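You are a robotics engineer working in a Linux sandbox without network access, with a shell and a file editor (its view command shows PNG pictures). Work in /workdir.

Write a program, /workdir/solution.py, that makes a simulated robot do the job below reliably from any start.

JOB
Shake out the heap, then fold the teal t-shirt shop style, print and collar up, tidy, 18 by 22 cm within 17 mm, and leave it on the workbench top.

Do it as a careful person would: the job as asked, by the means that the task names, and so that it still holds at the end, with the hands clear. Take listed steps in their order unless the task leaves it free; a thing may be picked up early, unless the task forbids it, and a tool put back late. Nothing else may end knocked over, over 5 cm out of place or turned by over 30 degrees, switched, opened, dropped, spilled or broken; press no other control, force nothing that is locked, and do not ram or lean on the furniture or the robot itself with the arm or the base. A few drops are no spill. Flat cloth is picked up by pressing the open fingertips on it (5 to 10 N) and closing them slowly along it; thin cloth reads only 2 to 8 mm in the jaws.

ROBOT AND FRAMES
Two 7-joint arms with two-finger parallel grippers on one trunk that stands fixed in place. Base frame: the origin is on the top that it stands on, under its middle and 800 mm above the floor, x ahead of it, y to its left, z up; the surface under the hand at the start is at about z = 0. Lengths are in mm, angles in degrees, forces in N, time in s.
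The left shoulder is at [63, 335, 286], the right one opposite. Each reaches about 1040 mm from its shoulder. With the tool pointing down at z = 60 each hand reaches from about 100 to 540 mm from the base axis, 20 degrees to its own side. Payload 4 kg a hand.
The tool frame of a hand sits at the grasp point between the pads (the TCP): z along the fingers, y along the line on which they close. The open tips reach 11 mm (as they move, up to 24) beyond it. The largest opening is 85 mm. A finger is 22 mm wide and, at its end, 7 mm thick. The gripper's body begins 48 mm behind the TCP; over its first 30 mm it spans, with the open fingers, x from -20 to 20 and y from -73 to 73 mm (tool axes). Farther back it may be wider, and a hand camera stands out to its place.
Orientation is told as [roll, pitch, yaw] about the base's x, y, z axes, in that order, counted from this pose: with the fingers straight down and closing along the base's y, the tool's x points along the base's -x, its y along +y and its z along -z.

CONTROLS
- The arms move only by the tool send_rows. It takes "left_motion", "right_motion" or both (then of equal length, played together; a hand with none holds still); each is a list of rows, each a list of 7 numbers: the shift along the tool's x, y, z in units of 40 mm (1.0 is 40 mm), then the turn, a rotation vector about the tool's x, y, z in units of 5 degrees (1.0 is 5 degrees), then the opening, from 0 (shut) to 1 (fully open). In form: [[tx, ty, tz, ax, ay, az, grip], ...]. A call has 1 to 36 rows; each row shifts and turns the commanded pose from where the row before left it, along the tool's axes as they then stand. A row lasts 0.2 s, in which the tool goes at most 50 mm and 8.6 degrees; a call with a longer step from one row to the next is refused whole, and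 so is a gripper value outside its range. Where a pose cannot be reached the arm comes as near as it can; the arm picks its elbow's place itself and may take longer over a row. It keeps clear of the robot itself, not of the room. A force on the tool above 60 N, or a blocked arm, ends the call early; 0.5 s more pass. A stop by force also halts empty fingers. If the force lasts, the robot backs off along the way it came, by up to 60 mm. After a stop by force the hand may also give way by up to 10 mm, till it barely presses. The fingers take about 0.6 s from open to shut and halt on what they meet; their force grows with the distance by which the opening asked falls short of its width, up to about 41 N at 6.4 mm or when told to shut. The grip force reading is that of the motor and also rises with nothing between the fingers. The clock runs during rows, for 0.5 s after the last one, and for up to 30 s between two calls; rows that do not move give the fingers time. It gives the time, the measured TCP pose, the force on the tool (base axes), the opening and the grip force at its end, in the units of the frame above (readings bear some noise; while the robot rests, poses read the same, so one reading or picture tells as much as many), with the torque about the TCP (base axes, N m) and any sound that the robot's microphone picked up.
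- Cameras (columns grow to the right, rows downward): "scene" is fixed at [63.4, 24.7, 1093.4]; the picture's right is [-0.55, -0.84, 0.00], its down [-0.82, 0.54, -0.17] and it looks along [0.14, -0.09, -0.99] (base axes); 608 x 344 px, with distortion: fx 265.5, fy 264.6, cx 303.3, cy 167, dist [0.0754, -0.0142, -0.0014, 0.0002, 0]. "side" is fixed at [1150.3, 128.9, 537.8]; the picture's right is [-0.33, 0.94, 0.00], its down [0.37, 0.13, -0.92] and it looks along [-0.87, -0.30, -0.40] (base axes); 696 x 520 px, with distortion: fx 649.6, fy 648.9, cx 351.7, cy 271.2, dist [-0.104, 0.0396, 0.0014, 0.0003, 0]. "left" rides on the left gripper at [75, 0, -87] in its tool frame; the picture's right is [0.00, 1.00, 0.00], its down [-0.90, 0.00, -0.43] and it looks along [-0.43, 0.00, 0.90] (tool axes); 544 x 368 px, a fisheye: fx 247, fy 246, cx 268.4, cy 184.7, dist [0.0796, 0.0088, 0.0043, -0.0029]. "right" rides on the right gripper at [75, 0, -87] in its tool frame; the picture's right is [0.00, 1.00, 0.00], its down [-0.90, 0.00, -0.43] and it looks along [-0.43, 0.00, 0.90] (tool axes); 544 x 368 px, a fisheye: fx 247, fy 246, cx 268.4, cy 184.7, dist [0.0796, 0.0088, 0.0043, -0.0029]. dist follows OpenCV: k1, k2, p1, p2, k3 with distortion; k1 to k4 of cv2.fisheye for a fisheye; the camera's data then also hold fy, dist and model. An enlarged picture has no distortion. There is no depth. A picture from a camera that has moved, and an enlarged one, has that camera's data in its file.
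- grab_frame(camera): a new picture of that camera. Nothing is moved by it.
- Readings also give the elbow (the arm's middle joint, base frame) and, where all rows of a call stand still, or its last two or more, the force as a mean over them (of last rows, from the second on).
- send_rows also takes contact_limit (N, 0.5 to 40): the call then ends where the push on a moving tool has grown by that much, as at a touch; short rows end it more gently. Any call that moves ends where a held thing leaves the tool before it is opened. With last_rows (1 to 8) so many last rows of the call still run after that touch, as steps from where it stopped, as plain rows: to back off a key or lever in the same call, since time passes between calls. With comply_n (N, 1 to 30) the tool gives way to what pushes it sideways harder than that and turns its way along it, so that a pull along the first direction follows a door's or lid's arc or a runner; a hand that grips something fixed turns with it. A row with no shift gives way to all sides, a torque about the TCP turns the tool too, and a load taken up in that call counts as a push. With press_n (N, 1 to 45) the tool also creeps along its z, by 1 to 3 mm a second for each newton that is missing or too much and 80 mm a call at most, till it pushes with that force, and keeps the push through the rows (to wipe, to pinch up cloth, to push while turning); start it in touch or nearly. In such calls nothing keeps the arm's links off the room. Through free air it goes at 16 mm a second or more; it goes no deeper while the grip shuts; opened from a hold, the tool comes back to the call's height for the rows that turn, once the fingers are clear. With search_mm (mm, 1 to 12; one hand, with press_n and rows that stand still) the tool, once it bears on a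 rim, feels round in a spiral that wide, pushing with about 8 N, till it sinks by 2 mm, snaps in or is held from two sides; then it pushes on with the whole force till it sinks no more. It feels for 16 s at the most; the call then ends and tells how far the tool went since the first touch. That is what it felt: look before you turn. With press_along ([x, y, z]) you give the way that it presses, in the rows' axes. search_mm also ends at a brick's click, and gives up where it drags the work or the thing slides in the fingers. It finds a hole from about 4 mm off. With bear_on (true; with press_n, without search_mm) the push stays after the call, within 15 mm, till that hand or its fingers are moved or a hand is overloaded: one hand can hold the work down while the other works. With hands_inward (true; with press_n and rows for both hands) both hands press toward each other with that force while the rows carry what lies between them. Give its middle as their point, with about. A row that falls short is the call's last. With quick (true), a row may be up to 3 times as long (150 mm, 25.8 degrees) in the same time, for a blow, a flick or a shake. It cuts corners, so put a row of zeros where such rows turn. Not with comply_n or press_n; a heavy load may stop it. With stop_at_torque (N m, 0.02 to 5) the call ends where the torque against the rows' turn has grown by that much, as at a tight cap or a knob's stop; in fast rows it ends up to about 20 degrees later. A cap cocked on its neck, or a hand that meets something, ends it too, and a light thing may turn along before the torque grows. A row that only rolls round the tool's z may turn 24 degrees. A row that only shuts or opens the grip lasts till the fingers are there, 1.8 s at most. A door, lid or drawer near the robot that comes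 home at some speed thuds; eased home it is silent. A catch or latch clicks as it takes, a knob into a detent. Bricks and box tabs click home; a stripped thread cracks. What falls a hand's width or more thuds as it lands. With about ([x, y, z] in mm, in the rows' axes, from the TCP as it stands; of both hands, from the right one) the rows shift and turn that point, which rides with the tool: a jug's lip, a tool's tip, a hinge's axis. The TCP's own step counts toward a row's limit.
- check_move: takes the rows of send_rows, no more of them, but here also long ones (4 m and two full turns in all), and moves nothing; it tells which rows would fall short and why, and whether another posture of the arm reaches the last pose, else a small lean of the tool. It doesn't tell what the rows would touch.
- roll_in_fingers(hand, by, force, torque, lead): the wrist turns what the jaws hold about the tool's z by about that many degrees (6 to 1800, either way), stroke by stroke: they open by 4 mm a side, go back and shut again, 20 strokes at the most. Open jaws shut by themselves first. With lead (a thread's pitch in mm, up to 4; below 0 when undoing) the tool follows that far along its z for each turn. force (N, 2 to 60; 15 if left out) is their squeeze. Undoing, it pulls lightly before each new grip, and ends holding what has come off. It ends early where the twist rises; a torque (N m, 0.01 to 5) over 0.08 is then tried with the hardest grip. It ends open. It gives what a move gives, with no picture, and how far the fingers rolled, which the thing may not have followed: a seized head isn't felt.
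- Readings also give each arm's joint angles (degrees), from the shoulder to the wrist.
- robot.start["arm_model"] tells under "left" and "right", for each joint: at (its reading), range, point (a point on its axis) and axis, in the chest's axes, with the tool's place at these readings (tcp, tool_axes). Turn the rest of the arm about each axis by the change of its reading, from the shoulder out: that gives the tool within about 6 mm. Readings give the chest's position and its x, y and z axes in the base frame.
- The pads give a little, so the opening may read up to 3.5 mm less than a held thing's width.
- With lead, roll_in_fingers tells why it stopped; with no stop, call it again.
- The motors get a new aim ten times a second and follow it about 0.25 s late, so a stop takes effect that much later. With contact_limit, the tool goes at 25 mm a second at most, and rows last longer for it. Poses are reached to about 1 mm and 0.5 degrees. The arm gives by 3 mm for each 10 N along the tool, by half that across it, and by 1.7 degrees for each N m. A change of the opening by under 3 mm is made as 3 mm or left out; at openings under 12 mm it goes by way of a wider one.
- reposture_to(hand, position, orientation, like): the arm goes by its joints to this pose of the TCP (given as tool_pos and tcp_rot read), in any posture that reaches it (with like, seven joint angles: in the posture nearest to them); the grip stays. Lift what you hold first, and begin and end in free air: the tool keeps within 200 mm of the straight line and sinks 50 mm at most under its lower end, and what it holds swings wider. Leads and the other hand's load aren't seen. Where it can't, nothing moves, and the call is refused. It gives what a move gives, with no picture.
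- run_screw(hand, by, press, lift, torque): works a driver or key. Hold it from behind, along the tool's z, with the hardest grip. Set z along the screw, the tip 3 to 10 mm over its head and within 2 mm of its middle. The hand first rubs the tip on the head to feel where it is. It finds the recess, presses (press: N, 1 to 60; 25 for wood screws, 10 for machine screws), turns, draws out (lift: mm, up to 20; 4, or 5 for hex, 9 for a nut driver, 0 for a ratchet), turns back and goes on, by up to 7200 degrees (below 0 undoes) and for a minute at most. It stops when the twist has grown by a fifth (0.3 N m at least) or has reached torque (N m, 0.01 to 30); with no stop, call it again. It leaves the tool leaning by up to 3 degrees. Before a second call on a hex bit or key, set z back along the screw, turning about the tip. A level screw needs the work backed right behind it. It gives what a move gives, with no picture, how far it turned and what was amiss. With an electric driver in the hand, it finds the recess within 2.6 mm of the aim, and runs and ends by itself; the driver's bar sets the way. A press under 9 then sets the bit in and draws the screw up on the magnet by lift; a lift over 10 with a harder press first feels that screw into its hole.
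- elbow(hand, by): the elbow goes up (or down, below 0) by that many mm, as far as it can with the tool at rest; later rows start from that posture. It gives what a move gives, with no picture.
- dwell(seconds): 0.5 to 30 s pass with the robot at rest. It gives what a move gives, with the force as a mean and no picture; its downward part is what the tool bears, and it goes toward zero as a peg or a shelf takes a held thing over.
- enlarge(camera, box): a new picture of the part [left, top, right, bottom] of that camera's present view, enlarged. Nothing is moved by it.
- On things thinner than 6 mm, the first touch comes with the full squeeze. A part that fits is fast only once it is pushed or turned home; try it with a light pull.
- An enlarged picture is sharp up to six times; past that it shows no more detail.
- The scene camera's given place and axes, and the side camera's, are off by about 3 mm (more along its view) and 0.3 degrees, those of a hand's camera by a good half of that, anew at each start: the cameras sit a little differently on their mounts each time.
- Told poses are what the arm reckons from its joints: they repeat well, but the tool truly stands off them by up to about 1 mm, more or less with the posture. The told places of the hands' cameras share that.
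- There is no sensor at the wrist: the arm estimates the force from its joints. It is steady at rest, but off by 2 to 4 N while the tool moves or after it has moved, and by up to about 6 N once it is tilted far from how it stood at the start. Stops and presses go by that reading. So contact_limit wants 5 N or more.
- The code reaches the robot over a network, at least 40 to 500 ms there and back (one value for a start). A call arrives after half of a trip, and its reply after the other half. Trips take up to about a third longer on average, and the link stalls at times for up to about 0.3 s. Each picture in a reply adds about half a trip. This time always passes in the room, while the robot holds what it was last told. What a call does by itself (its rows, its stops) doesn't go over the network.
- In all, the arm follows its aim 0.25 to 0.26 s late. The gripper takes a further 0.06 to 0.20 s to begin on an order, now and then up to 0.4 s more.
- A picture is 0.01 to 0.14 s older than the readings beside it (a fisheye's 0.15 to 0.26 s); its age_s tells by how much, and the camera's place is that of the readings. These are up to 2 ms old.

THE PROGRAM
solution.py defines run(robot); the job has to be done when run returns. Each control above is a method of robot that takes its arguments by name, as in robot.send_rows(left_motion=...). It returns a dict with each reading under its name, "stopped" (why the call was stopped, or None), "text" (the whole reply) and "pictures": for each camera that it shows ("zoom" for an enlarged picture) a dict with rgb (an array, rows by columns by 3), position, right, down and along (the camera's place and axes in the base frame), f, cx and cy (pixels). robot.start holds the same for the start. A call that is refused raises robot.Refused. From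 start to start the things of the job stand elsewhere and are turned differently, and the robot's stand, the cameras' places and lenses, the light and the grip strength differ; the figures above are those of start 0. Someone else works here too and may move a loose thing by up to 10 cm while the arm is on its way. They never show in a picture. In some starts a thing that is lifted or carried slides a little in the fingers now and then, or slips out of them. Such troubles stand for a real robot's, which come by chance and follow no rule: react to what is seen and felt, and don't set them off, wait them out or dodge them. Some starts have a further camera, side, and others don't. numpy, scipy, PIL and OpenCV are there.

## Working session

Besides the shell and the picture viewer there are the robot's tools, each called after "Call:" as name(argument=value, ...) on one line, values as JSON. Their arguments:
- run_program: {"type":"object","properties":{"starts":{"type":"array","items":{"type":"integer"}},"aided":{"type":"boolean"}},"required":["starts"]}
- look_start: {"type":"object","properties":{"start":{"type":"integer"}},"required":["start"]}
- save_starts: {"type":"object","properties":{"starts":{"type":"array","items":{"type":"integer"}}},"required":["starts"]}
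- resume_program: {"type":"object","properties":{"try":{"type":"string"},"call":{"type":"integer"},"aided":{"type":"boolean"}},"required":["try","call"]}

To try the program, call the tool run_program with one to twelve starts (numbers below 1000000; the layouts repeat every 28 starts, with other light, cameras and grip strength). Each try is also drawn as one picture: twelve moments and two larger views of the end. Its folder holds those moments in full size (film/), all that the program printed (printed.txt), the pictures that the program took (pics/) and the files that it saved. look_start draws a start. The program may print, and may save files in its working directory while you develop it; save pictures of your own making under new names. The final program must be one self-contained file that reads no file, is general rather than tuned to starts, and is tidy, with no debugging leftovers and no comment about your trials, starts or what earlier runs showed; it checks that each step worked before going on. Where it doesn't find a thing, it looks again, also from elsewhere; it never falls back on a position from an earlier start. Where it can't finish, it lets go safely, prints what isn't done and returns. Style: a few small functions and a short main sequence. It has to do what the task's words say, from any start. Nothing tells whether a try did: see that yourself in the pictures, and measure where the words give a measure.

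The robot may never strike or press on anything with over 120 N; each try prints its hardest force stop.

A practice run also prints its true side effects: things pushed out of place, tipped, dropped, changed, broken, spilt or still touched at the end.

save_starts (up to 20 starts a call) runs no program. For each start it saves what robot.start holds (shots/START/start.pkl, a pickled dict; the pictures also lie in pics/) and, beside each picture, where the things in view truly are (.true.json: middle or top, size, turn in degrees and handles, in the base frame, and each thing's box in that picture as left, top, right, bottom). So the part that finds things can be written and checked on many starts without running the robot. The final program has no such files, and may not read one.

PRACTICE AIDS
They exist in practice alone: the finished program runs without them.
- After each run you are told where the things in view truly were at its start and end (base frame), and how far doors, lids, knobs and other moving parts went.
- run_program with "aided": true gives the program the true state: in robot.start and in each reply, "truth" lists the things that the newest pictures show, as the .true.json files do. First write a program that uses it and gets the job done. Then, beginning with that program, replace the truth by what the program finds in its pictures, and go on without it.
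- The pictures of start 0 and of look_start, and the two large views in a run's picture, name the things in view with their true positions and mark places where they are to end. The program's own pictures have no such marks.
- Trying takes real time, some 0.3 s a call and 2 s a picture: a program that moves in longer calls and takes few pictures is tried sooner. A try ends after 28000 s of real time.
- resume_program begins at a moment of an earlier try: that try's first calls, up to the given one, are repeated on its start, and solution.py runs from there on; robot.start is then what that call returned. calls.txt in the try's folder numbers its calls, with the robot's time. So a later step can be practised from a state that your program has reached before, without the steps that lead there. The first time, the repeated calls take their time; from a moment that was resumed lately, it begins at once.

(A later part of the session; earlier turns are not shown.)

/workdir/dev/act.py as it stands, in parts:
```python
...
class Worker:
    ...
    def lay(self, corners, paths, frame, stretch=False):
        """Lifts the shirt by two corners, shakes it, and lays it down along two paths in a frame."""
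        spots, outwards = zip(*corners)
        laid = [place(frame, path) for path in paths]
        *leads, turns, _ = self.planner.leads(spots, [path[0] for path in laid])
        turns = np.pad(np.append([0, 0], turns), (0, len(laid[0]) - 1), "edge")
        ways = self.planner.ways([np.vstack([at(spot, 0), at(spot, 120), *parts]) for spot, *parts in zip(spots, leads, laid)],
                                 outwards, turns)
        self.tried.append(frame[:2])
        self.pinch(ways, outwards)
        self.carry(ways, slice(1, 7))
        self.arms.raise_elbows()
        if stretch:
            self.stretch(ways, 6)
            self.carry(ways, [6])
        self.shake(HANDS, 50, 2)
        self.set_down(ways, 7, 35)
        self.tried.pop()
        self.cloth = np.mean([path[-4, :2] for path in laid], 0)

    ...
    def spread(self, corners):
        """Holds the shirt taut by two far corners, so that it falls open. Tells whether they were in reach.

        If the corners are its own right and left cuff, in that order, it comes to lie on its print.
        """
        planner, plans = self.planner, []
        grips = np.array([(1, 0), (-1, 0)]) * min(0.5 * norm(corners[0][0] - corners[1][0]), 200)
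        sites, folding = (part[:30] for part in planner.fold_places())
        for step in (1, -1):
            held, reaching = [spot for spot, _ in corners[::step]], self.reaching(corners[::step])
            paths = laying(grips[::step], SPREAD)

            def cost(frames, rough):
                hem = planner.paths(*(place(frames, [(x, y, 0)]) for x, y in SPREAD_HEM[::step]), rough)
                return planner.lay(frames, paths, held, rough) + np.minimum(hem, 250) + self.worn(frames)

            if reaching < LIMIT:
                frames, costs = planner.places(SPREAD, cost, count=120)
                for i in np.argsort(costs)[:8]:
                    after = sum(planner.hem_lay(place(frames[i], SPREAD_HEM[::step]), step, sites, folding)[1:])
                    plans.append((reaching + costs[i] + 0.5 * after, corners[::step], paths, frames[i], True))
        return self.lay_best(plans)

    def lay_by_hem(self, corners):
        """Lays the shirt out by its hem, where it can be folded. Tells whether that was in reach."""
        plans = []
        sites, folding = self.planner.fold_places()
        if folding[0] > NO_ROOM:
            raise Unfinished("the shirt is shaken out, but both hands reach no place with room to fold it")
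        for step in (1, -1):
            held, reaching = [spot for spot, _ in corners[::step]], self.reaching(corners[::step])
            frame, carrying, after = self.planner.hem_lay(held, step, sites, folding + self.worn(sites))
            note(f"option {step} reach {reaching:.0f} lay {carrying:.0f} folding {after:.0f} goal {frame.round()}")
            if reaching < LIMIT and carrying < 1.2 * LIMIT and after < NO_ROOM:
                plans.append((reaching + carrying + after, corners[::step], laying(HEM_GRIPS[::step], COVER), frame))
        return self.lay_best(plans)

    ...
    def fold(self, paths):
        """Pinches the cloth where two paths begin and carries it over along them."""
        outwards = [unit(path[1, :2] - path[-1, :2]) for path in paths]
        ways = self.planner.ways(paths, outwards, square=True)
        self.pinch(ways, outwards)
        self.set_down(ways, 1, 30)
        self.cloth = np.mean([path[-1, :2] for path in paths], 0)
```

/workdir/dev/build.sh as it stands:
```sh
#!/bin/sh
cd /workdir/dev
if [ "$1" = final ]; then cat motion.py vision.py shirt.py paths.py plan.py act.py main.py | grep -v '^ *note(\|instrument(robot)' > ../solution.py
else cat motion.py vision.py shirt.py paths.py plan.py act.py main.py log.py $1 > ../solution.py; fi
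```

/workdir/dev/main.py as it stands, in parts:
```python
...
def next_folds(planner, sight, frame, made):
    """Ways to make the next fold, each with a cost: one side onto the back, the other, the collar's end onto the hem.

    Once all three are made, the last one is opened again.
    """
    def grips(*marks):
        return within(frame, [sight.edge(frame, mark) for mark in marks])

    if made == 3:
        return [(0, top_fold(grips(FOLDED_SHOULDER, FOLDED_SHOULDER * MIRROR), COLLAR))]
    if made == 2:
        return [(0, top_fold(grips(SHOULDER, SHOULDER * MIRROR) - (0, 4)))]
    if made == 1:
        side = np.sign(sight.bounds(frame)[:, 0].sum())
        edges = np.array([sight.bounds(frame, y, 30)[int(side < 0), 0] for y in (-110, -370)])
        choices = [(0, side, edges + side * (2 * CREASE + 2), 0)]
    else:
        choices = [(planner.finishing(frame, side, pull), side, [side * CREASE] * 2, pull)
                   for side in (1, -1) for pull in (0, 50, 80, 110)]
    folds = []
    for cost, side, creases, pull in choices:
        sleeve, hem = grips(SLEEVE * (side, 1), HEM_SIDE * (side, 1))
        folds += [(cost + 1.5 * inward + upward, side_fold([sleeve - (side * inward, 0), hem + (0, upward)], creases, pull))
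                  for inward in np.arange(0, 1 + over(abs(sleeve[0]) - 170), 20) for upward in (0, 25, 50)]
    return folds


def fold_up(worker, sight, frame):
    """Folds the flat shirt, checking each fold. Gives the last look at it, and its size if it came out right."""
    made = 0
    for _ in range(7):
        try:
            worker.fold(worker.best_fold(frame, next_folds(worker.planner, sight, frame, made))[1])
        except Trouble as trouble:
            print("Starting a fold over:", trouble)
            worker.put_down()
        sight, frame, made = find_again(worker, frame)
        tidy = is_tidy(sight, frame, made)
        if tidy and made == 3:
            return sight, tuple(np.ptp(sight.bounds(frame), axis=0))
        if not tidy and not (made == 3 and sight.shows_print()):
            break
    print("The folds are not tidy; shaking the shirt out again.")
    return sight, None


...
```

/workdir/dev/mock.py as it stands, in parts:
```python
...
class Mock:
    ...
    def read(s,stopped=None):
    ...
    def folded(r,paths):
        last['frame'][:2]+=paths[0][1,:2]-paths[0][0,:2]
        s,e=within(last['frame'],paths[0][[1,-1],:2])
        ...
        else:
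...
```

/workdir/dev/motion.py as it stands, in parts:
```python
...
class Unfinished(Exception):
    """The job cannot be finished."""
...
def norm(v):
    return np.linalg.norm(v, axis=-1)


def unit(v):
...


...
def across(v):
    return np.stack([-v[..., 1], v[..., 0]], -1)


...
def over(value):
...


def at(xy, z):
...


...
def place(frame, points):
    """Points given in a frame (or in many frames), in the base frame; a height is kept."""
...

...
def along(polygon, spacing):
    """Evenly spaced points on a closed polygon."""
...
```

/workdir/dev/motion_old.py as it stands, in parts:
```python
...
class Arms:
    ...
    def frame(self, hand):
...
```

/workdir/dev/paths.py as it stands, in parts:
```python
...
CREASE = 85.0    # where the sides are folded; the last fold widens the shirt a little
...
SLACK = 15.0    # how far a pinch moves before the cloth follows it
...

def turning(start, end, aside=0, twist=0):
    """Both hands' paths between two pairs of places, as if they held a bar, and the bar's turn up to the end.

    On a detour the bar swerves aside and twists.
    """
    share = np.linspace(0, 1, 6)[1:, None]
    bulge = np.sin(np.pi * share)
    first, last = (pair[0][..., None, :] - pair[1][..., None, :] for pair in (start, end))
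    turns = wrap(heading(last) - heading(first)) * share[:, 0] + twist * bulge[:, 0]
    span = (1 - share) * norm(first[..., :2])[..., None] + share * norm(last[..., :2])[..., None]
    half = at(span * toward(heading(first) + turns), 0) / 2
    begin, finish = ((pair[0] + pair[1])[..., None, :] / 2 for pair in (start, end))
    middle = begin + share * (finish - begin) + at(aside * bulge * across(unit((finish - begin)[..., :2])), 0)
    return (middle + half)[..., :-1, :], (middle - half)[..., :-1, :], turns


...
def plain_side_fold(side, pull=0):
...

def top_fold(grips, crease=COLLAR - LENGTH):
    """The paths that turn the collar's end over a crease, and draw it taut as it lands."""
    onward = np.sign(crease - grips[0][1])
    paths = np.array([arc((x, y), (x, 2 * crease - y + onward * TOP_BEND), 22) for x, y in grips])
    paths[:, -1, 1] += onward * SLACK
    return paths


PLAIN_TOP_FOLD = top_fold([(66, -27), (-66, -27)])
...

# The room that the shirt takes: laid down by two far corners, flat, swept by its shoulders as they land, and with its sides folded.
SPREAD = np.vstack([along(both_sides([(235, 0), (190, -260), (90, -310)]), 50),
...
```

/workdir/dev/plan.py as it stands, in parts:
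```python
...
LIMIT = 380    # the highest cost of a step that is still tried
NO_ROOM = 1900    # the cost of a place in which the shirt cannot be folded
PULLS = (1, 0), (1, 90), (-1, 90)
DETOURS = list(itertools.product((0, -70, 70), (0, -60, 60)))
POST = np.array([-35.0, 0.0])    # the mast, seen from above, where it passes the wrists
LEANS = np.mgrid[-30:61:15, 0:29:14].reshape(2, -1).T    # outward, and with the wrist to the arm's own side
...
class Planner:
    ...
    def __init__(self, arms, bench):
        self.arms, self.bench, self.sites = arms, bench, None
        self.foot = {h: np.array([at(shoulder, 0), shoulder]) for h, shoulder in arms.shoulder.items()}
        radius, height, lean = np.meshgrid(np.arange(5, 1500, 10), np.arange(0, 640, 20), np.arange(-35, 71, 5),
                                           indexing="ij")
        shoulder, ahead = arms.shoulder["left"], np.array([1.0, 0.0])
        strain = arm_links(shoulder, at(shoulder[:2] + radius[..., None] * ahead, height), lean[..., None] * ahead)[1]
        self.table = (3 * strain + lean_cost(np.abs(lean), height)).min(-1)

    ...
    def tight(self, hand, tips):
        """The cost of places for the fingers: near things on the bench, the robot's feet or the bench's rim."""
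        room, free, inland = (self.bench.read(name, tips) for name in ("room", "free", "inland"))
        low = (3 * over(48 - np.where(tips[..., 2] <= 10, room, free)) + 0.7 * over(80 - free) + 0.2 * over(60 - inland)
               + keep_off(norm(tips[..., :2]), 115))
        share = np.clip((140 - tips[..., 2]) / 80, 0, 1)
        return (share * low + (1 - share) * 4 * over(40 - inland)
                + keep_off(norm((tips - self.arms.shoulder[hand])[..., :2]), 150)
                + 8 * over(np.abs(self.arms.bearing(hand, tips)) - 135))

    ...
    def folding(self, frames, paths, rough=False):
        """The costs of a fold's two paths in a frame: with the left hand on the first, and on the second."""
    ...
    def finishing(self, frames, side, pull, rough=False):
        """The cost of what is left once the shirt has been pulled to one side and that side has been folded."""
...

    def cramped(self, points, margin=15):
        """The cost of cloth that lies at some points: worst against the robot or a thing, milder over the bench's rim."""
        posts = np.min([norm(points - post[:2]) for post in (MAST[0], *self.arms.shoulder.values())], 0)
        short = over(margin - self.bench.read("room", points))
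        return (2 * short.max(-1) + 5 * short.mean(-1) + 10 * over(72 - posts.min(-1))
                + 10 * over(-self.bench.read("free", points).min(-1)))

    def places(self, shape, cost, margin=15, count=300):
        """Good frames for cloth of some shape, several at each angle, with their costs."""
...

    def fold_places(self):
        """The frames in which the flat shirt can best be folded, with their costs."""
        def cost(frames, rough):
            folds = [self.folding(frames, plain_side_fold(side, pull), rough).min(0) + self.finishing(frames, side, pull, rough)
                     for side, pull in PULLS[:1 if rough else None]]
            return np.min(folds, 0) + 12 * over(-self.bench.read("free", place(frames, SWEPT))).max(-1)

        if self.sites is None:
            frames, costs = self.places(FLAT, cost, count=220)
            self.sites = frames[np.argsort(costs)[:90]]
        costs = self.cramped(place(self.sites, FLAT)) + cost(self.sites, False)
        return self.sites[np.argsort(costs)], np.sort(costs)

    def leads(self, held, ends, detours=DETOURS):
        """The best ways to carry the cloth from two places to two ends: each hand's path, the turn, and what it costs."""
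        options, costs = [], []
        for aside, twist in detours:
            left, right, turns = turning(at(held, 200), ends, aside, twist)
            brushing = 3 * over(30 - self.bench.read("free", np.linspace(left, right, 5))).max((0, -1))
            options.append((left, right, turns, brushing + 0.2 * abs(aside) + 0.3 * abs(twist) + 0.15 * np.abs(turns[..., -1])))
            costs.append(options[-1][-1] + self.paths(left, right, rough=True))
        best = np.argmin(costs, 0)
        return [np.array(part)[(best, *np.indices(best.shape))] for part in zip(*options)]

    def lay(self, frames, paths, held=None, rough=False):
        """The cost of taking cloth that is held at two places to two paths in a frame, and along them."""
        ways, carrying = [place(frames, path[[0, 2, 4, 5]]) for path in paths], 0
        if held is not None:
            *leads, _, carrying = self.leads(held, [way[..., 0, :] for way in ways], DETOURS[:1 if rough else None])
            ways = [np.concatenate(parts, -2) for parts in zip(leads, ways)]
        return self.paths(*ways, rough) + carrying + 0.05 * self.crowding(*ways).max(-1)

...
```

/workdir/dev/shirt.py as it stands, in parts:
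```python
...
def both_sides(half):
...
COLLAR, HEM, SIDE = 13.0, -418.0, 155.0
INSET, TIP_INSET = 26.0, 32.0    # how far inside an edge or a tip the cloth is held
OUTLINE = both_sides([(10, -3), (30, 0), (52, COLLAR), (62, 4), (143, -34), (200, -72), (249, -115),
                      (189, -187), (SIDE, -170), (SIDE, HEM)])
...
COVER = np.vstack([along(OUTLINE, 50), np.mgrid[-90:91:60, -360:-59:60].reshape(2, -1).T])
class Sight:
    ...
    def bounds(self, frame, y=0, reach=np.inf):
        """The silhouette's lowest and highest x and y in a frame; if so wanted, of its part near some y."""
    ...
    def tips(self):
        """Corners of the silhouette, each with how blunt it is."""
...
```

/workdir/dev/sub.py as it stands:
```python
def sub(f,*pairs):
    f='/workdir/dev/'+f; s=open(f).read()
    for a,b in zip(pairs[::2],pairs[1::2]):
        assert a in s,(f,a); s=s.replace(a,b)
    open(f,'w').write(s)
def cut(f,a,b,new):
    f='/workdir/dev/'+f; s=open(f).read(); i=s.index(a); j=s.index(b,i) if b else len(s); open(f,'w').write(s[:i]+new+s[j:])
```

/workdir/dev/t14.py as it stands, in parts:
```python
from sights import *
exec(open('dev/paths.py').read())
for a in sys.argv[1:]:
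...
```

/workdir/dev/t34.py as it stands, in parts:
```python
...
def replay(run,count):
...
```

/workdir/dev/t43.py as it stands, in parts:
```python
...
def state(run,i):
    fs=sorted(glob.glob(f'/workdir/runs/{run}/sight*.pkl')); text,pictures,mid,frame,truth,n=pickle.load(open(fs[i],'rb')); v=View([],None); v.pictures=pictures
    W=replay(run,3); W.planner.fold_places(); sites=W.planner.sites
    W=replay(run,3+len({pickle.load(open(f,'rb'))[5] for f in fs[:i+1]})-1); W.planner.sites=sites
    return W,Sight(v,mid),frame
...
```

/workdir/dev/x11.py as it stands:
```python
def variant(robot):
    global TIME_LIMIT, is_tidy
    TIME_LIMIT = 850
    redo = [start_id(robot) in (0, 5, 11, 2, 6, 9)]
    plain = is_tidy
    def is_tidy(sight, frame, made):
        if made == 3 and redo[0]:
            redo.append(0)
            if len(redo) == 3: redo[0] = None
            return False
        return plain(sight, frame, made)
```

```bash
cd /workdir && sed -i "s/fs=sorted(glob.glob(f'\/workdir\/runs\/{run}\/sight\*.pkl')); text/fs=sorted(glob.glob(f'\/workdir\/runs\/{run}\/sight*.pkl')); i%=len(fs); text/" dev/t43.py && python3 dev/t46.py 015_start36:-1 014_start8:-1 015_start34:-1 014_start16:-1 015_start9:-1 014_start13:-1 014_start4:-1 014_start15:-1 | sed 's/\.[0-9]*//g; s/array//g'
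```

```text
015_start36:-1 [170  34 192] [[-90, -195], [90, 13]] False
    fold cost 97 own 96 via [[[-65, -148], [-65, -148], [-65, 207]], [[79, -156], [79, -156], [79, 215]]]
   97 [[[-64, -147], [-64, 206]], [[79, -155], [78, 214]]]
   [13 20 10 15 14 15 13 25 21] [('l', npfloat64(0), ([0, 6]), ([-21, -27]), ([13, 10, 17,  6,  6,  6,  6,  8, 17])), ('r', npfloat64(10), ([ 0, 23]), ([  0, -20]), ([28, 35, 16, 20, 18,  3,  3, 18, 43]))]
014_start8:-1 [227  49 192] [[-95, -196], [95, 13]] False
    fold cost 65 own 65 via [[[-72, -165], [-72, -165], [-72, 224]], [[66, -153], [66, -153], [66, 212]]]
   65 [[[-72, -164], [-72, 224]], [[65, -152], [66, 211]]]
   [13  0  8  1  0  0  0  4  4] [('l', npfloat64(0), ([ 0, -6]), ([-14, -31]), ([ 8, 19, 19,  8,  8,  8,  8, 19, 19])), ('r', npfloat64(-10), ([-2,  9]), ([-10, -12]), ([21, 21,  2,  2,  3,  4,  5, 15, 18]))]
015_start34:-1 [162  58 190] [[-96, -211], [96, 12]] True
    fold cost 373 own 365 via [[[-57, -178], [-57, -178], [-57, 237]], [[67, -170], [67, -170], [67, 229]]]
   373 [[[-56, -178], [-56, 237]], [[67, -170], [67, 228]]]
   [19  0  0  1 17  8  3  4 19] [('l', npfloat64(-10), ([-4,  6]), ([-24, -27]), ([49, 53, 34,  6,  6,  8,  6, 19, 17])), ('r', npfloat64(20), ([-2, 24]), ([  7, -18]), ([200, 173,  31,  10,  21,  20,  10,  18,  42]))]
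014_start16:-1 [356 323 184] [[-95, -200], [95, 12]] True
    fold cost 9963 own 2261 via [[[-78, -168], [-78, -168], [-78, 227]], [[63, -155], [63, -155], [63, 214]]]
   9963 [[[-78, -168], [-77, 227]], [[62, -154], [62, 213]]]
   [25 16  0  0  7  1  0  3  0] [('l', npfloat64(-10), ([3, 3]), ([ 17, -20]), ([10,  0,  0,  0,  6,  4,  3, 12, 12])), ('r', npfloat64(60), ([-21,   0]), ([12,  0]), ([24, 18, 27,  9,  3,  3,  3,  0,  0]))]
015_start9:-1 [223  18 196] [[-93, -206], [93, 12]] True
    fold cost 58 own 58 via [[[-63, -175], [-63, -175], [-63, 234]], [[73, -160], [73, -160], [73, 219]]]
   58 [[[-62, -175], [-62, 233]], [[73, -160], [73, 219]]]
   [ 9  8  3  2  0  4 14 17 18] [('l', npfloat64(0), ([-0, -8]), ([-32, -31]), ([19, 19, 25,  6,  8,  8,  8, 19, 19])), ('r', npfloat64(0), ([0, 6]), ([  0, -14]), ([ 2,  2,  0,  5,  3,  0,  3,  9, 13]))]
014_start13:-1 [ 312 -245   24] [[-95, -213], [95, 13]] True
    fold cost 6010 own 1483 via [[[-70, -170], [-70, -170], [-70, 229]], [[77, -179], [77, -179], [77, 238]]]
   6010 [[[-70, -170], [-70, 229]], [[77, -178], [76, 237]]]
   [49  9 18  0  1  2  0  4  1] [('l', npfloat64(30), ([-16,   0]), ([27,  0]), ([29, 18,  9, 12, 12,  9,  3,  9, 12])), ('r', npfloat64(0), ([-0,  4]), ([18, 20]), ([20,  9,  0,  0,  0,  3,  4,  9, 12]))]
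014_start4:-1 [327 -74 231] [[-93, -207], [93, 13]] True
    fold cost 55 own 55 via [[[-67, -166], [-67, -166], [-67, 225]], [[65, -168], [65, -168], [65, 227]]]
   55 [[[-66, -166], [-67, 225]], [[64, -168], [65, 227]]]
   [10 14 10  0  0  0  0  0  0] [('l', npfloat64(0), ([ 0, 12]), ([-32, -30]), ([20, 18, 20,  7,  9,  9,  9, 19, 19])), ('r', npfloat64(-10), ([  0, -10]), ([0, 9]), ([9, 9, 0, 4, 3, 3, 3, 8, 8]))]
014_start15:-1 [300 -98 224] [[-87, -202], [87, 13]] True
    fold cost 133 own 131 via [[[-63, -162], [-63, -162], [-63, 221]], [[67, -165], [67, -165], [67, 224]]]
   133 [[[-62, -161], [-63, 220]], [[67, -165], [66, 224]]]
   [11 15 11 13  0  0  0  0  0] [('l', npfloat64(0), ([ 0, 13]), ([-32, -29]), ([19, 17, 19,  9,  8,  8,  8, 19, 19])), ('r', npfloat64(-10), ([  0, -11]), ([0, 9]), ([40, 40,  3,  0,  6,  3,  3,  8, 17]))]
```

```bash
cd /workdir && sh dev/build.sh x11.py && (V=1 timeout 400 python3 dev/mock.py 0 > /tmp/ma.txt 2>&1 & OUT=b V=1 timeout 400 python3 dev/mock.py 1 17 > /tmp/mb.txt 2>&1; wait); grep -v "PLAN\|area" /tmp/ma.txt | cut -c1-150 | head -32; grep -v "PLAN\|rect" /tmp/mb.txt | cut -c1-150 | head -40
```

```text
  0 tip [] {'strain': 18, 'j7': 105, 'arm': 320, 'mast': 263, 'cam': 236, 'post': 227}
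  lay [] {'strain': 1, 'j7': 118, 'arm': 171, 'mast': 129, 'cam': 154, 'post': 137}
  lay [] {'strain': 0, 'j7': 117, 'arm': 174, 'mast': 176, 'cam': 120, 'post': 172}
  side [] {'strain': 0, 'j7': 119, 'arm': 252, 'mast': 256, 'cam': 200, 'post': 277}
  side [] {'strain': 6, 'j7': 107, 'arm': 163, 'mast': 142, 'cam': 118, 'post': 104}
  top [] {'strain': 0, 'j7': 124, 'arm': 129, 'mast': 150, 'cam': 139, 'post': 129}
  top ['l strain 21 j7 60 z -0', 'l strain 22 j7 60 z 18'] {'strain': 24, 'j7': 108, 'arm': 109, 'mast': 184, 'cam': 132, 'post': 134}
Folded to 178 by 221 mm.

0: sim 206 cpu 49
NOTE #12 t=9.8 sleeve hand 196 128 best place [224.   0.  22.] 90
NOTE #27 t=40.0 chosen [ 200. -336.  120.] costs [87, 90, 422, 454]
NOTE #46 t=71.2 option 1 reach 0 lay 68 folding 90 goal [224.   0.  22.]
NOTE #46 t=71.2 option -1 reach 169 lay 182 folding 134 goal [200. -24.  30.]
NOTE #46 t=71.2 chosen [224.   0.  22.] costs [159]
NOTE #67 t=107.4 fold cost 124 own 37 via [[[203, -114], [268, -114], [34, -114]], [[129, -394], [194, -394], [94, -394]]]
NOTE #67 t=107.4 fold cost 124 own 37 via [[[203, -114], [268, -114], [34, -114]], [[129, -394], [194, -394], [94, -394]]]
NOTE #81 t=130.3 rect [330. 434.] made 1 bounds [[-247.0, -420.0], [83.0, 14.0]] fill 0.74 print 44 frame [274.  15.  24.] tidy True
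NOTE #81 t=130.3 fold cost 14 own 14 via [[[-221, -116], [-221, -116], [26, -116]], [[-128, -399], [-128, -399], [-54, -399]]]
NOTE #96 t=153.9 rect [180. 432.] made 2 bounds [[-90.0, -419.0], [90.0, 13.0]] fill 0.95 print 0 frame [268.  12.  24.] tidy True
NOTE #96 t=153.9 fold cost 31 own 37 via [[[-66, -33], [-66, -33], [-66, -414]], [[69, -28], [69, -28], [69, -419]]]
NOTE #111 t=180.3 rect [178. 221.] made 3 bounds [[-89.0, -208.0], [89.0, 13.0]] fill 0.98 print 11896 frame [ 354. -181.   24.] tidy False
NOTE #111 t=180.3 fold cost 2816 own 853 via [[[-76, -183], [-76, -183], [-76, 242]], [[75, -182], [75, -182], [75, 241]]]
NOTE #126 t=206.1 rect [178. 221.] made 3 bounds [[-89.0, -208.0], [89.0, 13.0]] fill 0.98 print 11880 frame [ 354. -182.   24.] tidy True

  1 tip ['r strain 106 j7 47 z 414', 'r strain 28 j7 68 z 170'] {'strain': 109, 'j7': 131, 'arm': 285, 'mast': 306, 'cam': 212, 'post': 196}
  lay [] {'strain': 0, 'j7': 97, 'arm': 174, 'mast': 165, 'cam': 172, 'post': 164}
  1 tip ['r strain 106 j7 47 z 414', 'r strain 24 j7 -80 z 238'] {'strain': 109, 'j7': 88, 'arm': 285, 'mast': 306, 'cam': 212, 'post': 196}
  lay [] {'strain': 0, 'j7': 97, 'arm': 174, 'mast': 165, 'cam': 172, 'post': 164}
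  1 tip ['r strain 123 j7 -56 z 370', 'r strain 37 j7 68 z 210'] {'strain': 123, 'j7': 87, 'arm': 368, 'mast': 286, 'cam': 314, 'post': 196}
  lay [] {'strain': 0, 'j7': 97, 'arm': 174, 'mast': 165, 'cam': 172, 'post': 164}
  1 tip ['r strain 106 j7 47 z 414', 'r strain 24 j7 -80 z 238'] {'strain': 109, 'j7': 88, 'arm': 285, 'mast': 306, 'cam': 212, 'post': 196}
  lay [] {'strain': 0, 'j7': 97, 'arm': 174, 'mast': 165, 'cam': 172, 'post': 164}
  1 tip ['r strain 123 j7 -56 z 370', 'r strain 37 j7 68 z 210'] {'strain': 123, 'j7': 87, 'arm': 368, 'mast': 286, 'cam': 314, 'post': 196}
  lay [] {'strain': 0, 'j7': 97, 'arm': 174, 'mast': 165, 'cam': 172, 'post': 164}
  1 tip ['l strain 106 j7 -58 z 335', 'l strain 123 j7 -46 z 419'] {'strain': 128, 'j7': 87, 'arm': 158, 'mast': 155, 'cam': 108, 'post': 108}
  lay [] {'strain': 8, 'j7': 151, 'arm': 181, 'mast': 122, 'cam': 266, 'post': 118}
  1 tip [] {'strain': 29, 'j7': 139, 'arm': 175, 'mast': 198, 'cam': 148, 'post': 140}
  lay [] {'strain': 8, 'j7': 118, 'arm': 203, 'mast': 124, 'cam': 197, 'post': 120}
  1 tip ['r strain 23 j7 69 z 170', 'r strain 27 j7 67 z 220'] {'strain': 102, 'j7': 76, 'arm': 336, 'mast': 307, 'cam': 239, 'post': 199}
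  lay ['r strain 0 j7 210 z 10'] {'strain': 0, 'j7': 177, 'arm': 183, 'mast': 196, 'cam': 181, 'post': 177}
  1 tip ['r strain 23 j7 69 z 170', 'r strain 27 j7 67 z 220'] {'strain': 100, 'j7': 87, 'arm': 336, 'mast': 310, 'cam': 239, 'post': 199}
  lay ['r strain 0 j7 210 z 10'] {'strain': 0, 'j7': 177, 'arm': 183, 'mast': 196, 'cam': 181, 'post': 177}
  1 tip ['r strain 106 j7 47 z 414', 'r strain 28 j7 68 z 170'] {'strain': 109, 'j7': 87, 'arm': 285, 'mast': 306, 'cam': 212, 'post': 196}
  lay ['r strain 0 j7 210 z 10'] {'strain': 1, 'j7': 177, 'arm': 184, 'mast': 201, 'cam': 185, 'post': 175}
  1 tip ['r strain 106 j7 47 z 414', 'r strain 27 j7 68 z 170'] {'strain': 109, 'j7': 83, 'arm': 285, 'mast': 306, 'cam': 212, 'post': 196}
  lay ['r strain 0 j7 210 z 10'] {'strain': 1, 'j7': 177, 'arm': 184, 'mast': 201, 'cam': 185, 'post': 175}
  1 tip [] {'strain': 31, 'j7': 83, 'arm': 175, 'mast': 200, 'cam': 178, 'post': 175}
  lay [] {'strain': 8, 'j7': 118, 'arm': 203, 'mast': 124, 'cam': 197, 'post': 120}
  1 tip ['r strain 23 j7 69 z 170', 'r strain 27 j7 67 z 220'] {'strain': 100, 'j7': 76, 'arm': 336, 'mast': 310, 'cam': 239, 'post': 199}
Not done: the shirt could not be laid flat and folded tidily in time

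1: sim 882 cpu 222
NOTE #12 t=9.8 area 28652 share 0.18 print 0 folding - []
NOTE #12 t=9.8 sleeve hand 3775 2912 best place [272. 240.  -8.] 2026
NOTE #31 t=44.8 area 46128 share 0.27 print 0 folding - ['tip']
NOTE #31 t=44.8 chosen [ -40. -264.   38.] costs [2215, 2539]
NOTE #50 t=76.8 area 110940 share 0.69 print 144 folding - ['ends']
NOTE #50 t=76.8 option 1 reach 28 lay 448 folding 2304 goal [ 224. -240. -180.]
NOTE #50 t=76.8 option -1 reach 1006 lay 731 folding 2647 goal [200. -24.  15.]
NOTE #50 t=76.8 sleeve hand 3337 2752 best place [ 296. -240. -172.] 1647
NOTE #70 t=114.1 area 46128 share 0.27 print 0 folding - ['tip']
NOTE #70 t=114.1 chosen [ -40. -264.   38.] costs [2206, 2403]
NOTE #89 t=146.1 area 110940 share 0.69 print 144 folding - ['ends']
NOTE #89 t=146.1 option 1 reach 28 lay 448 folding 2304 goal [ 224. -240. -180.]
```

View /workdir/v/b.png

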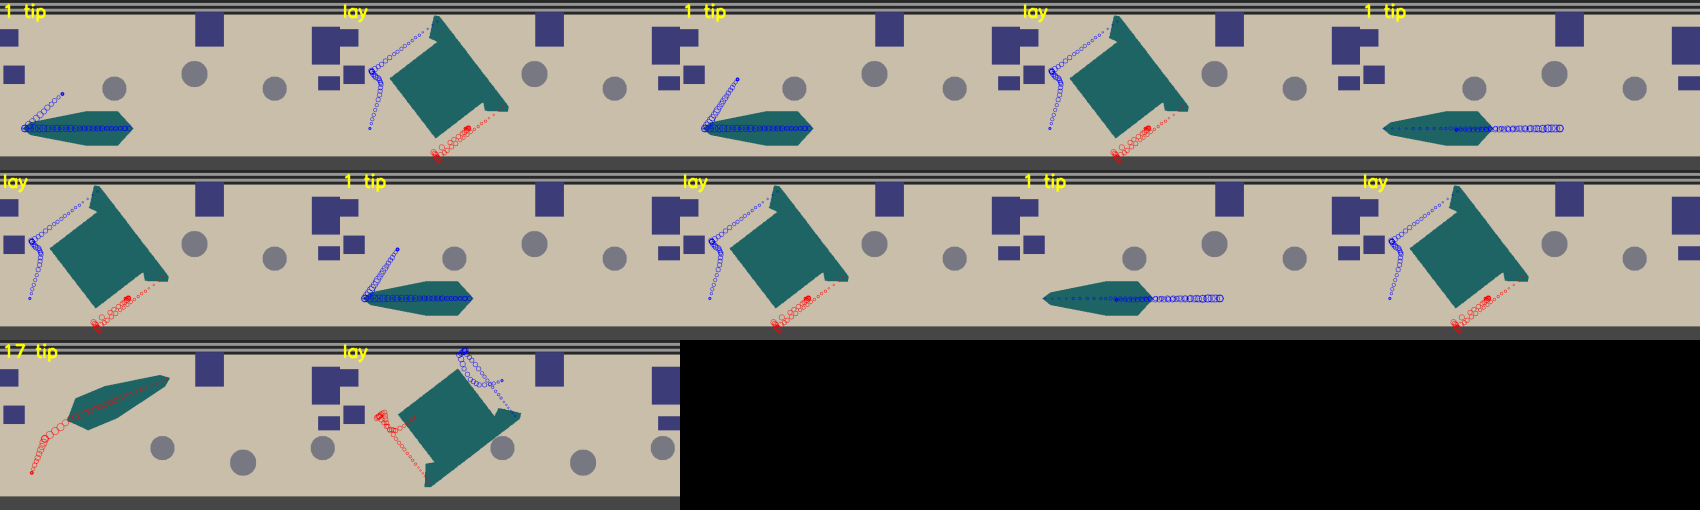

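```bash
cd /workdir && grep -v "PLAN\|rect" /tmp/mb.txt | cut -c1-150 | tail -14
```

```text
NOTE #484 t=844.8 sleeve hand 3375 2681 best place [296. 240.  -8.] 1596
NOTE #503 t=879.4 area 46116 share 0.27 print 0 folding - ['tip']

  17 tip [] {'strain': 7, 'j7': 150, 'arm': 308, 'mast': 319, 'cam': 236, 'post': 262}
  lay [] {'strain': 0, 'j7': 131, 'arm': 180, 'mast': 198, 'cam': 182, 'post': 177}
Not done: the shirt is shaken out, but both hands reach no place with room to fold it

17: sim 74 cpu 25
NOTE #11 t=9.8 area 29012 share 0.18 print 0 folding - []
NOTE #11 t=9.8 sleeve hand 6817 3649 best place [ 248. -192. -165.] 2567
NOTE #28 t=39.8 area 46148 share 0.27 print 0 folding - ['tip']
NOTE #28 t=39.8 chosen [ 56. 456. 128.] costs [2138, 2195]
NOTE #46 t=71.1 area 111096 share 0.69 print 76 folding - ['ends']
```

```bash
cd /workdir && mkdir -p dev/old15b && cp dev/{motion,vision,shirt,paths,plan,act,main}.py dev/old15b/ && python3 - <<'E'
import sys; sys.path.insert(0,'dev')
from sub import *
sub('paths.py','''def top_fold(grips, crease''','''def dragging(side, by, crease=CREASE):
    """The paths that draw the shirt along the bench by the side that has been folded."""
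    return [at(np.linspace((side * (crease - INSET), y), (side * (crease - INSET + SLACK + by), y), 9), [0] + [12] * 8)
            for y in (-80, HEM + 40)]


def top_fold(grips, crease''','''def turning(start''','''def skirting(frames, paths):
    """Two paths placed in a frame, with the hands drawn together where one of them passes the mast."""
    paths = [place(frames, path) for path in paths]
    span = unit((paths[0] - paths[1])[..., :2])
    for path, inward in zip(paths, (-span, span)):
        clear, past = ((path[..., :2] * way).sum(-1) for way in (inward, across(inward)))
        path[..., :2] += inward * ((clear > 0) * over(np.sqrt(over(125 ** 2 - past ** 2)) - clear))[..., None]
    return paths


def turning(start''')
cut('paths.py','# The room that the shirt takes',None,'''# The room that the shirt takes: laid down by two far corners; flat, less the edges that may bunch up;
# at its edges and where its shoulders sweep as they land; and with its sides folded.
SPREAD = np.vstack([along(both_sides([(235, 0), (190, -260), (90, -310)]), 50),
                    np.mgrid[-150:151:75, -225:-74:75].reshape(2, -1).T])
FLAT = np.clip(COVER, (-210, HEM), 210) * np.where(COVER[:, 1:] < -190, (0.6, 1), 1)
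SWEPT = np.vstack([both_sides([(30, 45), (90, 40), (150, 25), (190, -10)]), along(OUTLINE[8:12], 12)])
BAND = along(both_sides([(CREASE, COLLAR), (CREASE, HEM - 30)]), 60)
''')
sub('plan.py','''PULLS = (1, 0), (1, 90), (-1, 90)
''','''PULLS = (1, 0), (1, 90), (-1, 90)
DRAG = 250    # the cost of the extra step that draws the half folded shirt aside
''','''        return (share * low + (1 - share) * 4 * over(40 - inland)
''','''        return (share * low + (1 - share) * 4 * over(40 - inland) + 20 * over(-inland) * (tips[..., 2] == 0)
''','''    def cramped(self''','''    def dragged(self, frames, side, by):
        """The cost of what is left once one side has been folded, if the shirt is then drawn to that side."""
        return DRAG + self.folding(frames, dragging(side, by)).min(0) + self.finishing(frames, side, by)

    def cramped(self''','''        ways, carrying = [place(frames, path[[0, 2, 4, 5]]) for path in paths], 0
''','''        ways, carrying = skirting(frames, [path[[0, 2, 4, 5]] for path in paths]), 0
''','self.arms, self.bench, self.sites = arms, bench, None','self.arms, self.bench, self.sites, self.searches = arms, bench, None, 0')
cut('plan.py','    def fold_places(self):','    def leads(','''    def site(self, frames, rough=False):
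        """The cost of all that is done to the flat shirt in a frame. Its edge may lean on the mast's foot."""
        swept = place(frames, SWEPT)
        touching = (np.where(norm(swept) < 80, 4, 25) * over(-self.bench.read("free", swept))).max(-1)
        costs = [self.folding(frames, plain_side_fold(side, pull), rough).min(0) + self.finishing(frames, side, pull, rough)
                 for side, pull in PULLS[:1 if rough else None]]
        if not rough and np.min(costs) > 2 * DRAG:
            costs += [self.folding(frames, plain_side_fold(side)).min(0) + self.dragged(frames, side, 65) for side in (1, -1)]
        return touching + np.min(costs, 0)

    def fold_places(self):
        """The frames in which the flat shirt can best be folded, with their costs."""
        if self.sites is None:
            frames, costs = self.places(FLAT, self.site, count=220)
            frames, self.searches = frames[np.argsort(costs)], self.searches + 1
            shifted = place(frames[:12], [(-16, 0), (-8, 0), (8, 0), (16, 0)])
            self.sites = np.vstack([frames[:70], *at(shifted, frames[:12, 2:])])
        sites, costs = self.sites, self.cramped(place(self.sites, FLAT)) + self.site(self.sites)
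        if costs.min() > NO_ROOM:
            if self.searches > 2:
                raise Unfinished("both hands reach no place with room to fold the shirt")
            self.sites = None
        return sites[np.argsort(costs)], np.sort(costs)

''')
sub('act.py','''        if folding[0] > NO_ROOM:
            raise Unfinished("the shirt is shaken out, but both hands reach no place with room to fold it")
''','','''        laid = [place(frame, path) for path in paths]
''','''        laid = skirting(frame, paths)
''','''                for i in np.argsort(costs)[:8]:
''','''                for i in np.argsort(costs)[:min(8, (costs < 1.5 * LIMIT).sum())]:
''','''        outwards = [unit(path[1, :2] - path[-1, :2]) for path in paths]
''','''        outwards = [unit(path[1, :2] - path[-1, :2]) for path in paths]
        outwards = [outward * np.sign(outward @ (path[0, :2] - self.cloth)) for outward, path in zip(outwards, paths)]
''')
cut('main.py','''    if made == 1:
        side = np''','''    for cost, side, creases, pull in choices''','''    if made == 1:
        side = np.sign(sight.bounds(frame)[:, 0].sum())
        edges = np.array([sight.bounds(frame, y, 30)[int(side < 0), 0] for y in (-110, -370)])
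        choices = [(planner.folding(frame, PLAIN_TOP_FOLD).min(), side, edges + side * (2 * CREASE + 2), 0)]
        folds = [(DRAG + planner.finishing(frame, -side, by), dragging(-side, by, abs(edges.mean()))) for by in (35, 50, 65, 80)]
    else:
        choices, folds = [], []
        for side in (1, -1):
            choices += [(planner.finishing(frame, side, pull), side, [side * CREASE] * 2, pull) for pull in (0, 50, 80, 110)]
            choices.append((min(planner.dragged(frame, side, by) for by in (50, 65, 80)), side, [side * CREASE] * 2, 0))
''')
sub('main.py','for _ in range(7):','for _ in range(8):')
E
python3 dev/t34.py 014_start6 014_start8 014_start9 015_start21 015_start34 015_start36 014_start13 014_start4 014_start16 014_start2
```

```text
014_start6 [ 256.5 -220.1 -165. ] 960.0
014_start8 [ 256.5 -220.1 -165. ] 1023.0
014_start9 [ 256.5 -220.1 -165. ] 915.0
015_start21 [ 256.5 -220.1 -165. ] 955.0
015_start34 [ 310.8 -185.9 -157.5] 1028.0
015_start36 [ 256.5 -220.1 -165. ] 983.0
014_start13 [248.   0.  15.] 69.0
014_start4 [164.7 -11.3  45. ] 142.0
014_start16 [ 368.   72. -180.] 101.0
014_start2 [248.   0. 165.] 75.0
```

View /workdir/v/a.png

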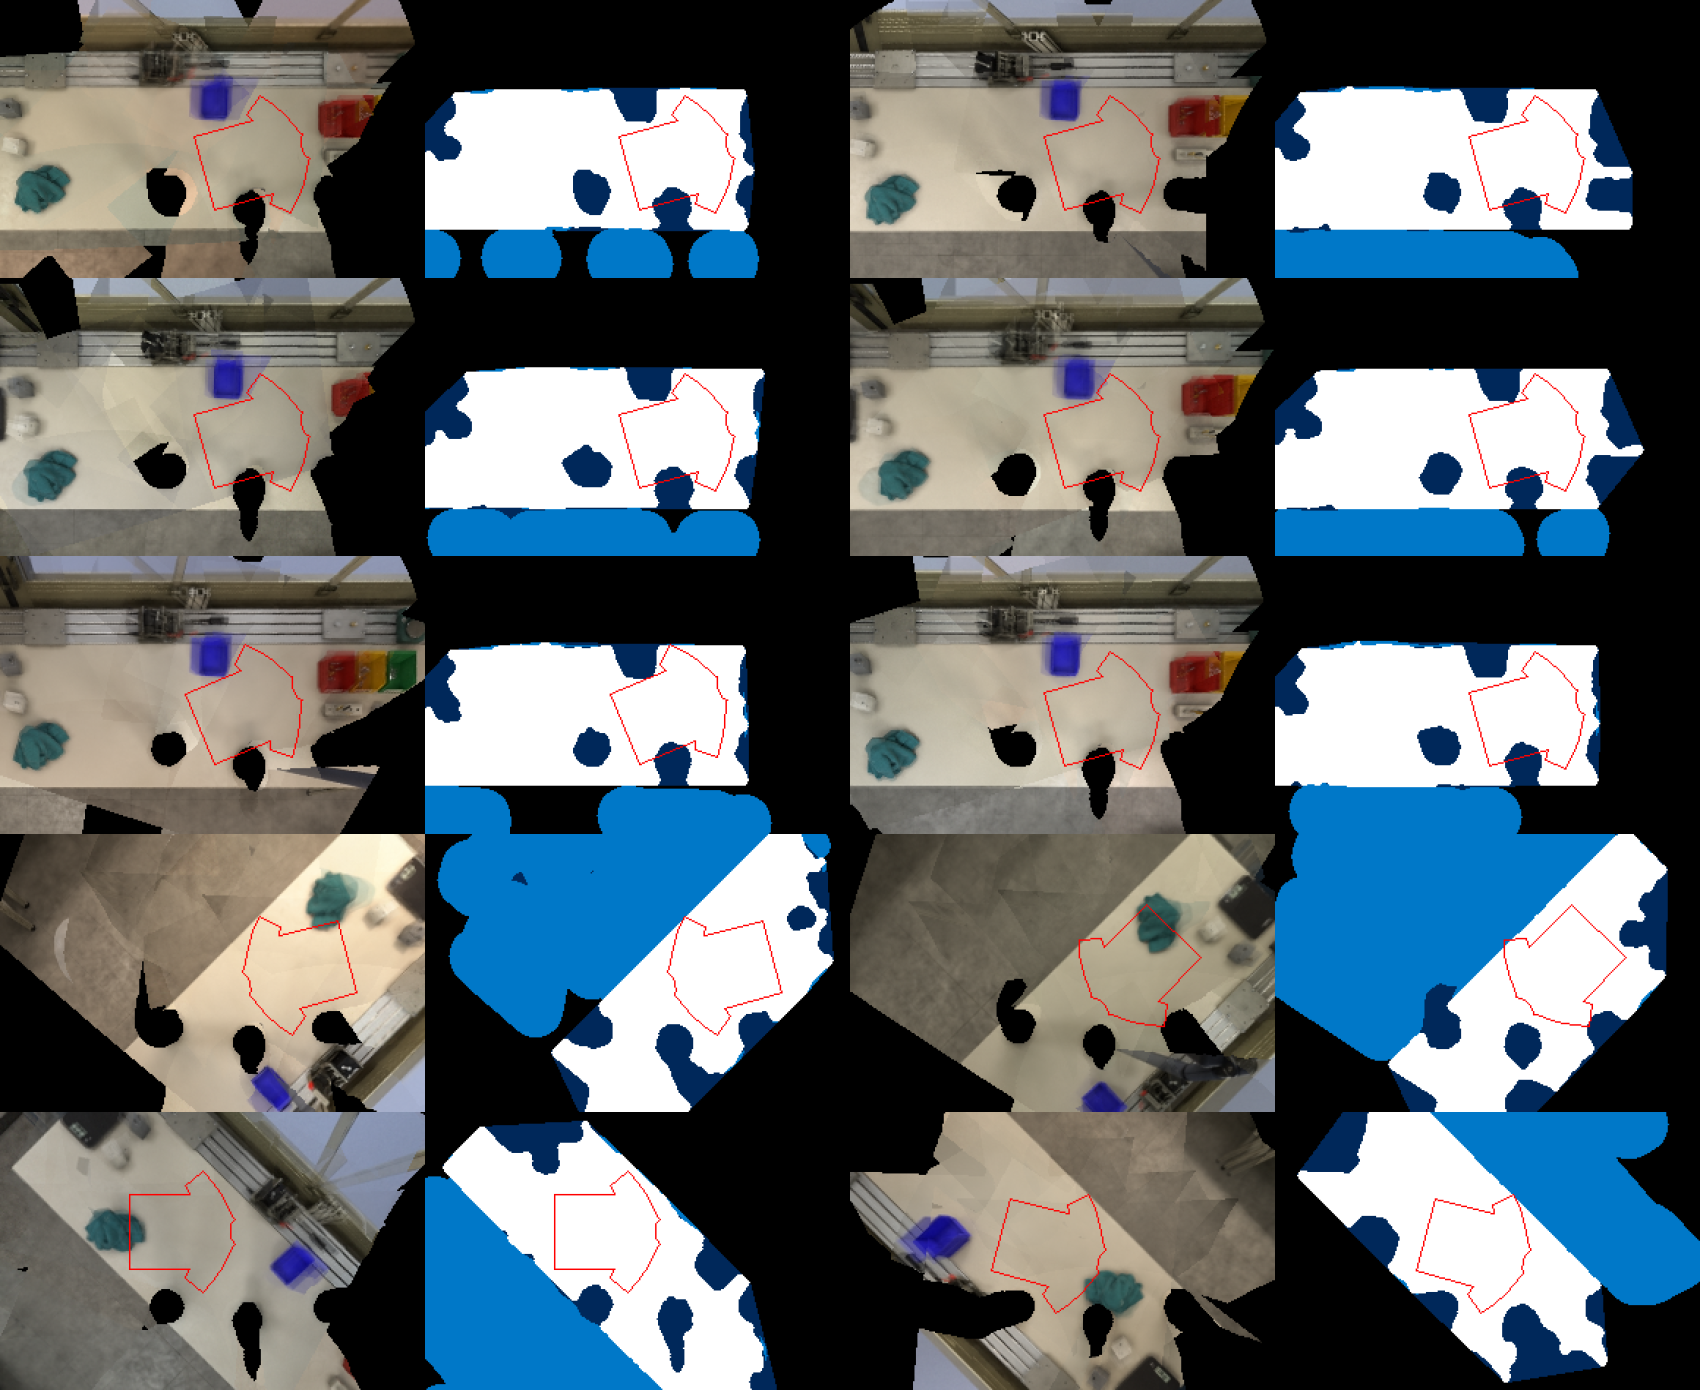

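```bash
cd /workdir && python3 - <<'E'
import sys; sys.path.insert(0,'dev')
from sub import *
sub('plan.py','''        touching = (np.where(norm(swept) < 80, 4, 25) * over(-self.bench.read("free", swept))).max(-1)
''','''        touching = (8 * over(72 - norm(swept))).max(-1) + (25 * over(-self.bench.read("free", swept)) * (norm(swept) > 100)).max(-1)
''')
E
cat > dev/t47.py <<'E'
from t34 import *
np.set_printoptions(precision=0,suppress=True)
for a in sys.argv[1:]:
    W=replay(a,4); P=W.planner; F,C=P.fold_places(); print(a)
    for f in [*F[:2],np.array([296,-192,-165.]),np.array([296,-216,-165.])]:
        sw=place(f,SWEPT); fr=W.bench.read('free',sw)[norm(sw)>100].min()
        print('  ',f,f'cr {P.cramped(place(f,FLAT)):.0f} site {P.site(f):.0f} mast {norm(sw).min():.0f} free {fr:.0f}',
          [(int(P.folding(f,plain_side_fold(s,p)).min()),int(P.finishing(f,s,p))) for s,p in PULLS],'drag',int(P.folding(f,plain_side_fold(-1)).min()),int(P.dragged(f,-1,65)),int(P.dragged(f,-1,40)))
E
python3 dev/t47.py 014_start6 014_start8 014_start9 015_start21 015_start34 015_start25
```

```text
014_start6
   [ 272. -216. -165.] cr 0 site 1037 mast 52 free 3 [(595, 351), (2066, 1536), (5177, 525)] drag 235 641 677
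   [ 303. -189. -158.] cr 0 site 1067 mast 53 free 3 [(549, 365), (3082, 1598), (3919, 367)] drag 280 728 843
   [ 296. -192. -165.] cr 20 site 1529 mast 81 free -22 [(384, 589), (1554, 702), (5875, 788)] drag 450 924 597
   [ 296. -216. -165.] cr 0 site 1522 mast 75 free -19 [(370, 687), (3103, 995), (6681, 765)] drag 572 1057 733
014_start8
   [ 272. -216. -165.] cr 2 site 1065 mast 52 free 3 [(576, 370), (2470, 1497), (5444, 574)] drag 257 646 657
   [ 264. -218. -165.] cr 12 site 1084 mast 44 free 5 [(950, 340), (2714, 2250), (5026, 475)] drag 212 646 671
   [ 296. -192. -165.] cr 10 site 1614 mast 81 free -23 [(374, 655), (2321, 680), (6207, 849)] drag 498 999 588
   [ 296. -216. -165.] cr 0 site 1781 mast 75 free -21 [(360, 972), (3636, 927), (7018, 764)] drag 858 1126 743
014_start9
   [ 257. -220. -165.] cr 25 site 1095 mast 36 free -3 [(1196, 299), (1635, 2731), (3321, 520)] drag 158 573 780
   [ 264. -218. -165.] cr 68 site 1076 mast 44 free -3 [(846, 356), (2161, 2335), (3795, 567)] drag 246 529 675
   [ 296. -192. -165.] cr 360 site 2065 mast 81 free -39 [(367, 761), (2300, 704), (5701, 949)] drag 558 1100 706
   [ 296. -216. -165.] cr 68 site 1773 mast 75 free -32 [(354, 625), (3752, 861), (5884, 795)] drag 541 903 563
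015_start21
   [ 257. -220. -165.] cr 25 site 1103 mast 36 free -3 [(1133, 318), (1324, 2490), (3431, 474)] drag 176 563 718
   [ 264. -218. -165.] cr 25 site 1143 mast 44 free -5 [(800, 374), (1846, 2293), (3896, 520)] drag 258 525 630
   [ 296. -192. -165.] cr 287 site 2004 mast 81 free -37 [(365, 733), (1703, 730), (5679, 903)] drag 570 1070 753
   [ 296. -216. -165.] cr 25 site 1693 mast 75 free -29 [(329, 629), (3205, 856), (5909, 851)] drag 570 910 552
015_start34
   [ 303. -189. -158.] cr 0 site 1086 mast 53 free 3 [(520, 414), (4520, 1625), (4010, 462)] drag 315 765 853
   [ 272. -216. -165.] cr 0 site 1102 mast 52 free 3 [(578, 384), (3818, 1661), (5455, 529)] drag 269 671 690
   [ 296. -192. -165.] cr 25 site 1596 mast 81 free -22 [(390, 651), (2558, 850), (6101, 863)] drag 494 1021 620
   [ 296. -216. -165.] cr 0 site 1735 mast 75 free -19 [(362, 908), (3698, 1104), (6992, 754)] drag 779 1089 774
015_start25
   [ 264. -218. -165.] cr 13 site 1054 mast 44 free -3 [(821, 330), (1538, 2578), (3590, 501)] drag 223 530 636
   [ 257. -220. -165.] cr 13 site 1139 mast 36 free -5 [(1147, 267), (1280, 2688), (3122, 446)] drag 142 573 737
   [ 296. -192. -165.] cr 257 site 1921 mast 81 free -35 [(384, 652), (1377, 873), (5395, 830)] drag 514 1032 729
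   [ 296. -216. -165.] cr 25 site 1603 mast 75 free -27 [(353, 574), (3049, 970), (5608, 829)] drag 514 872 556
```

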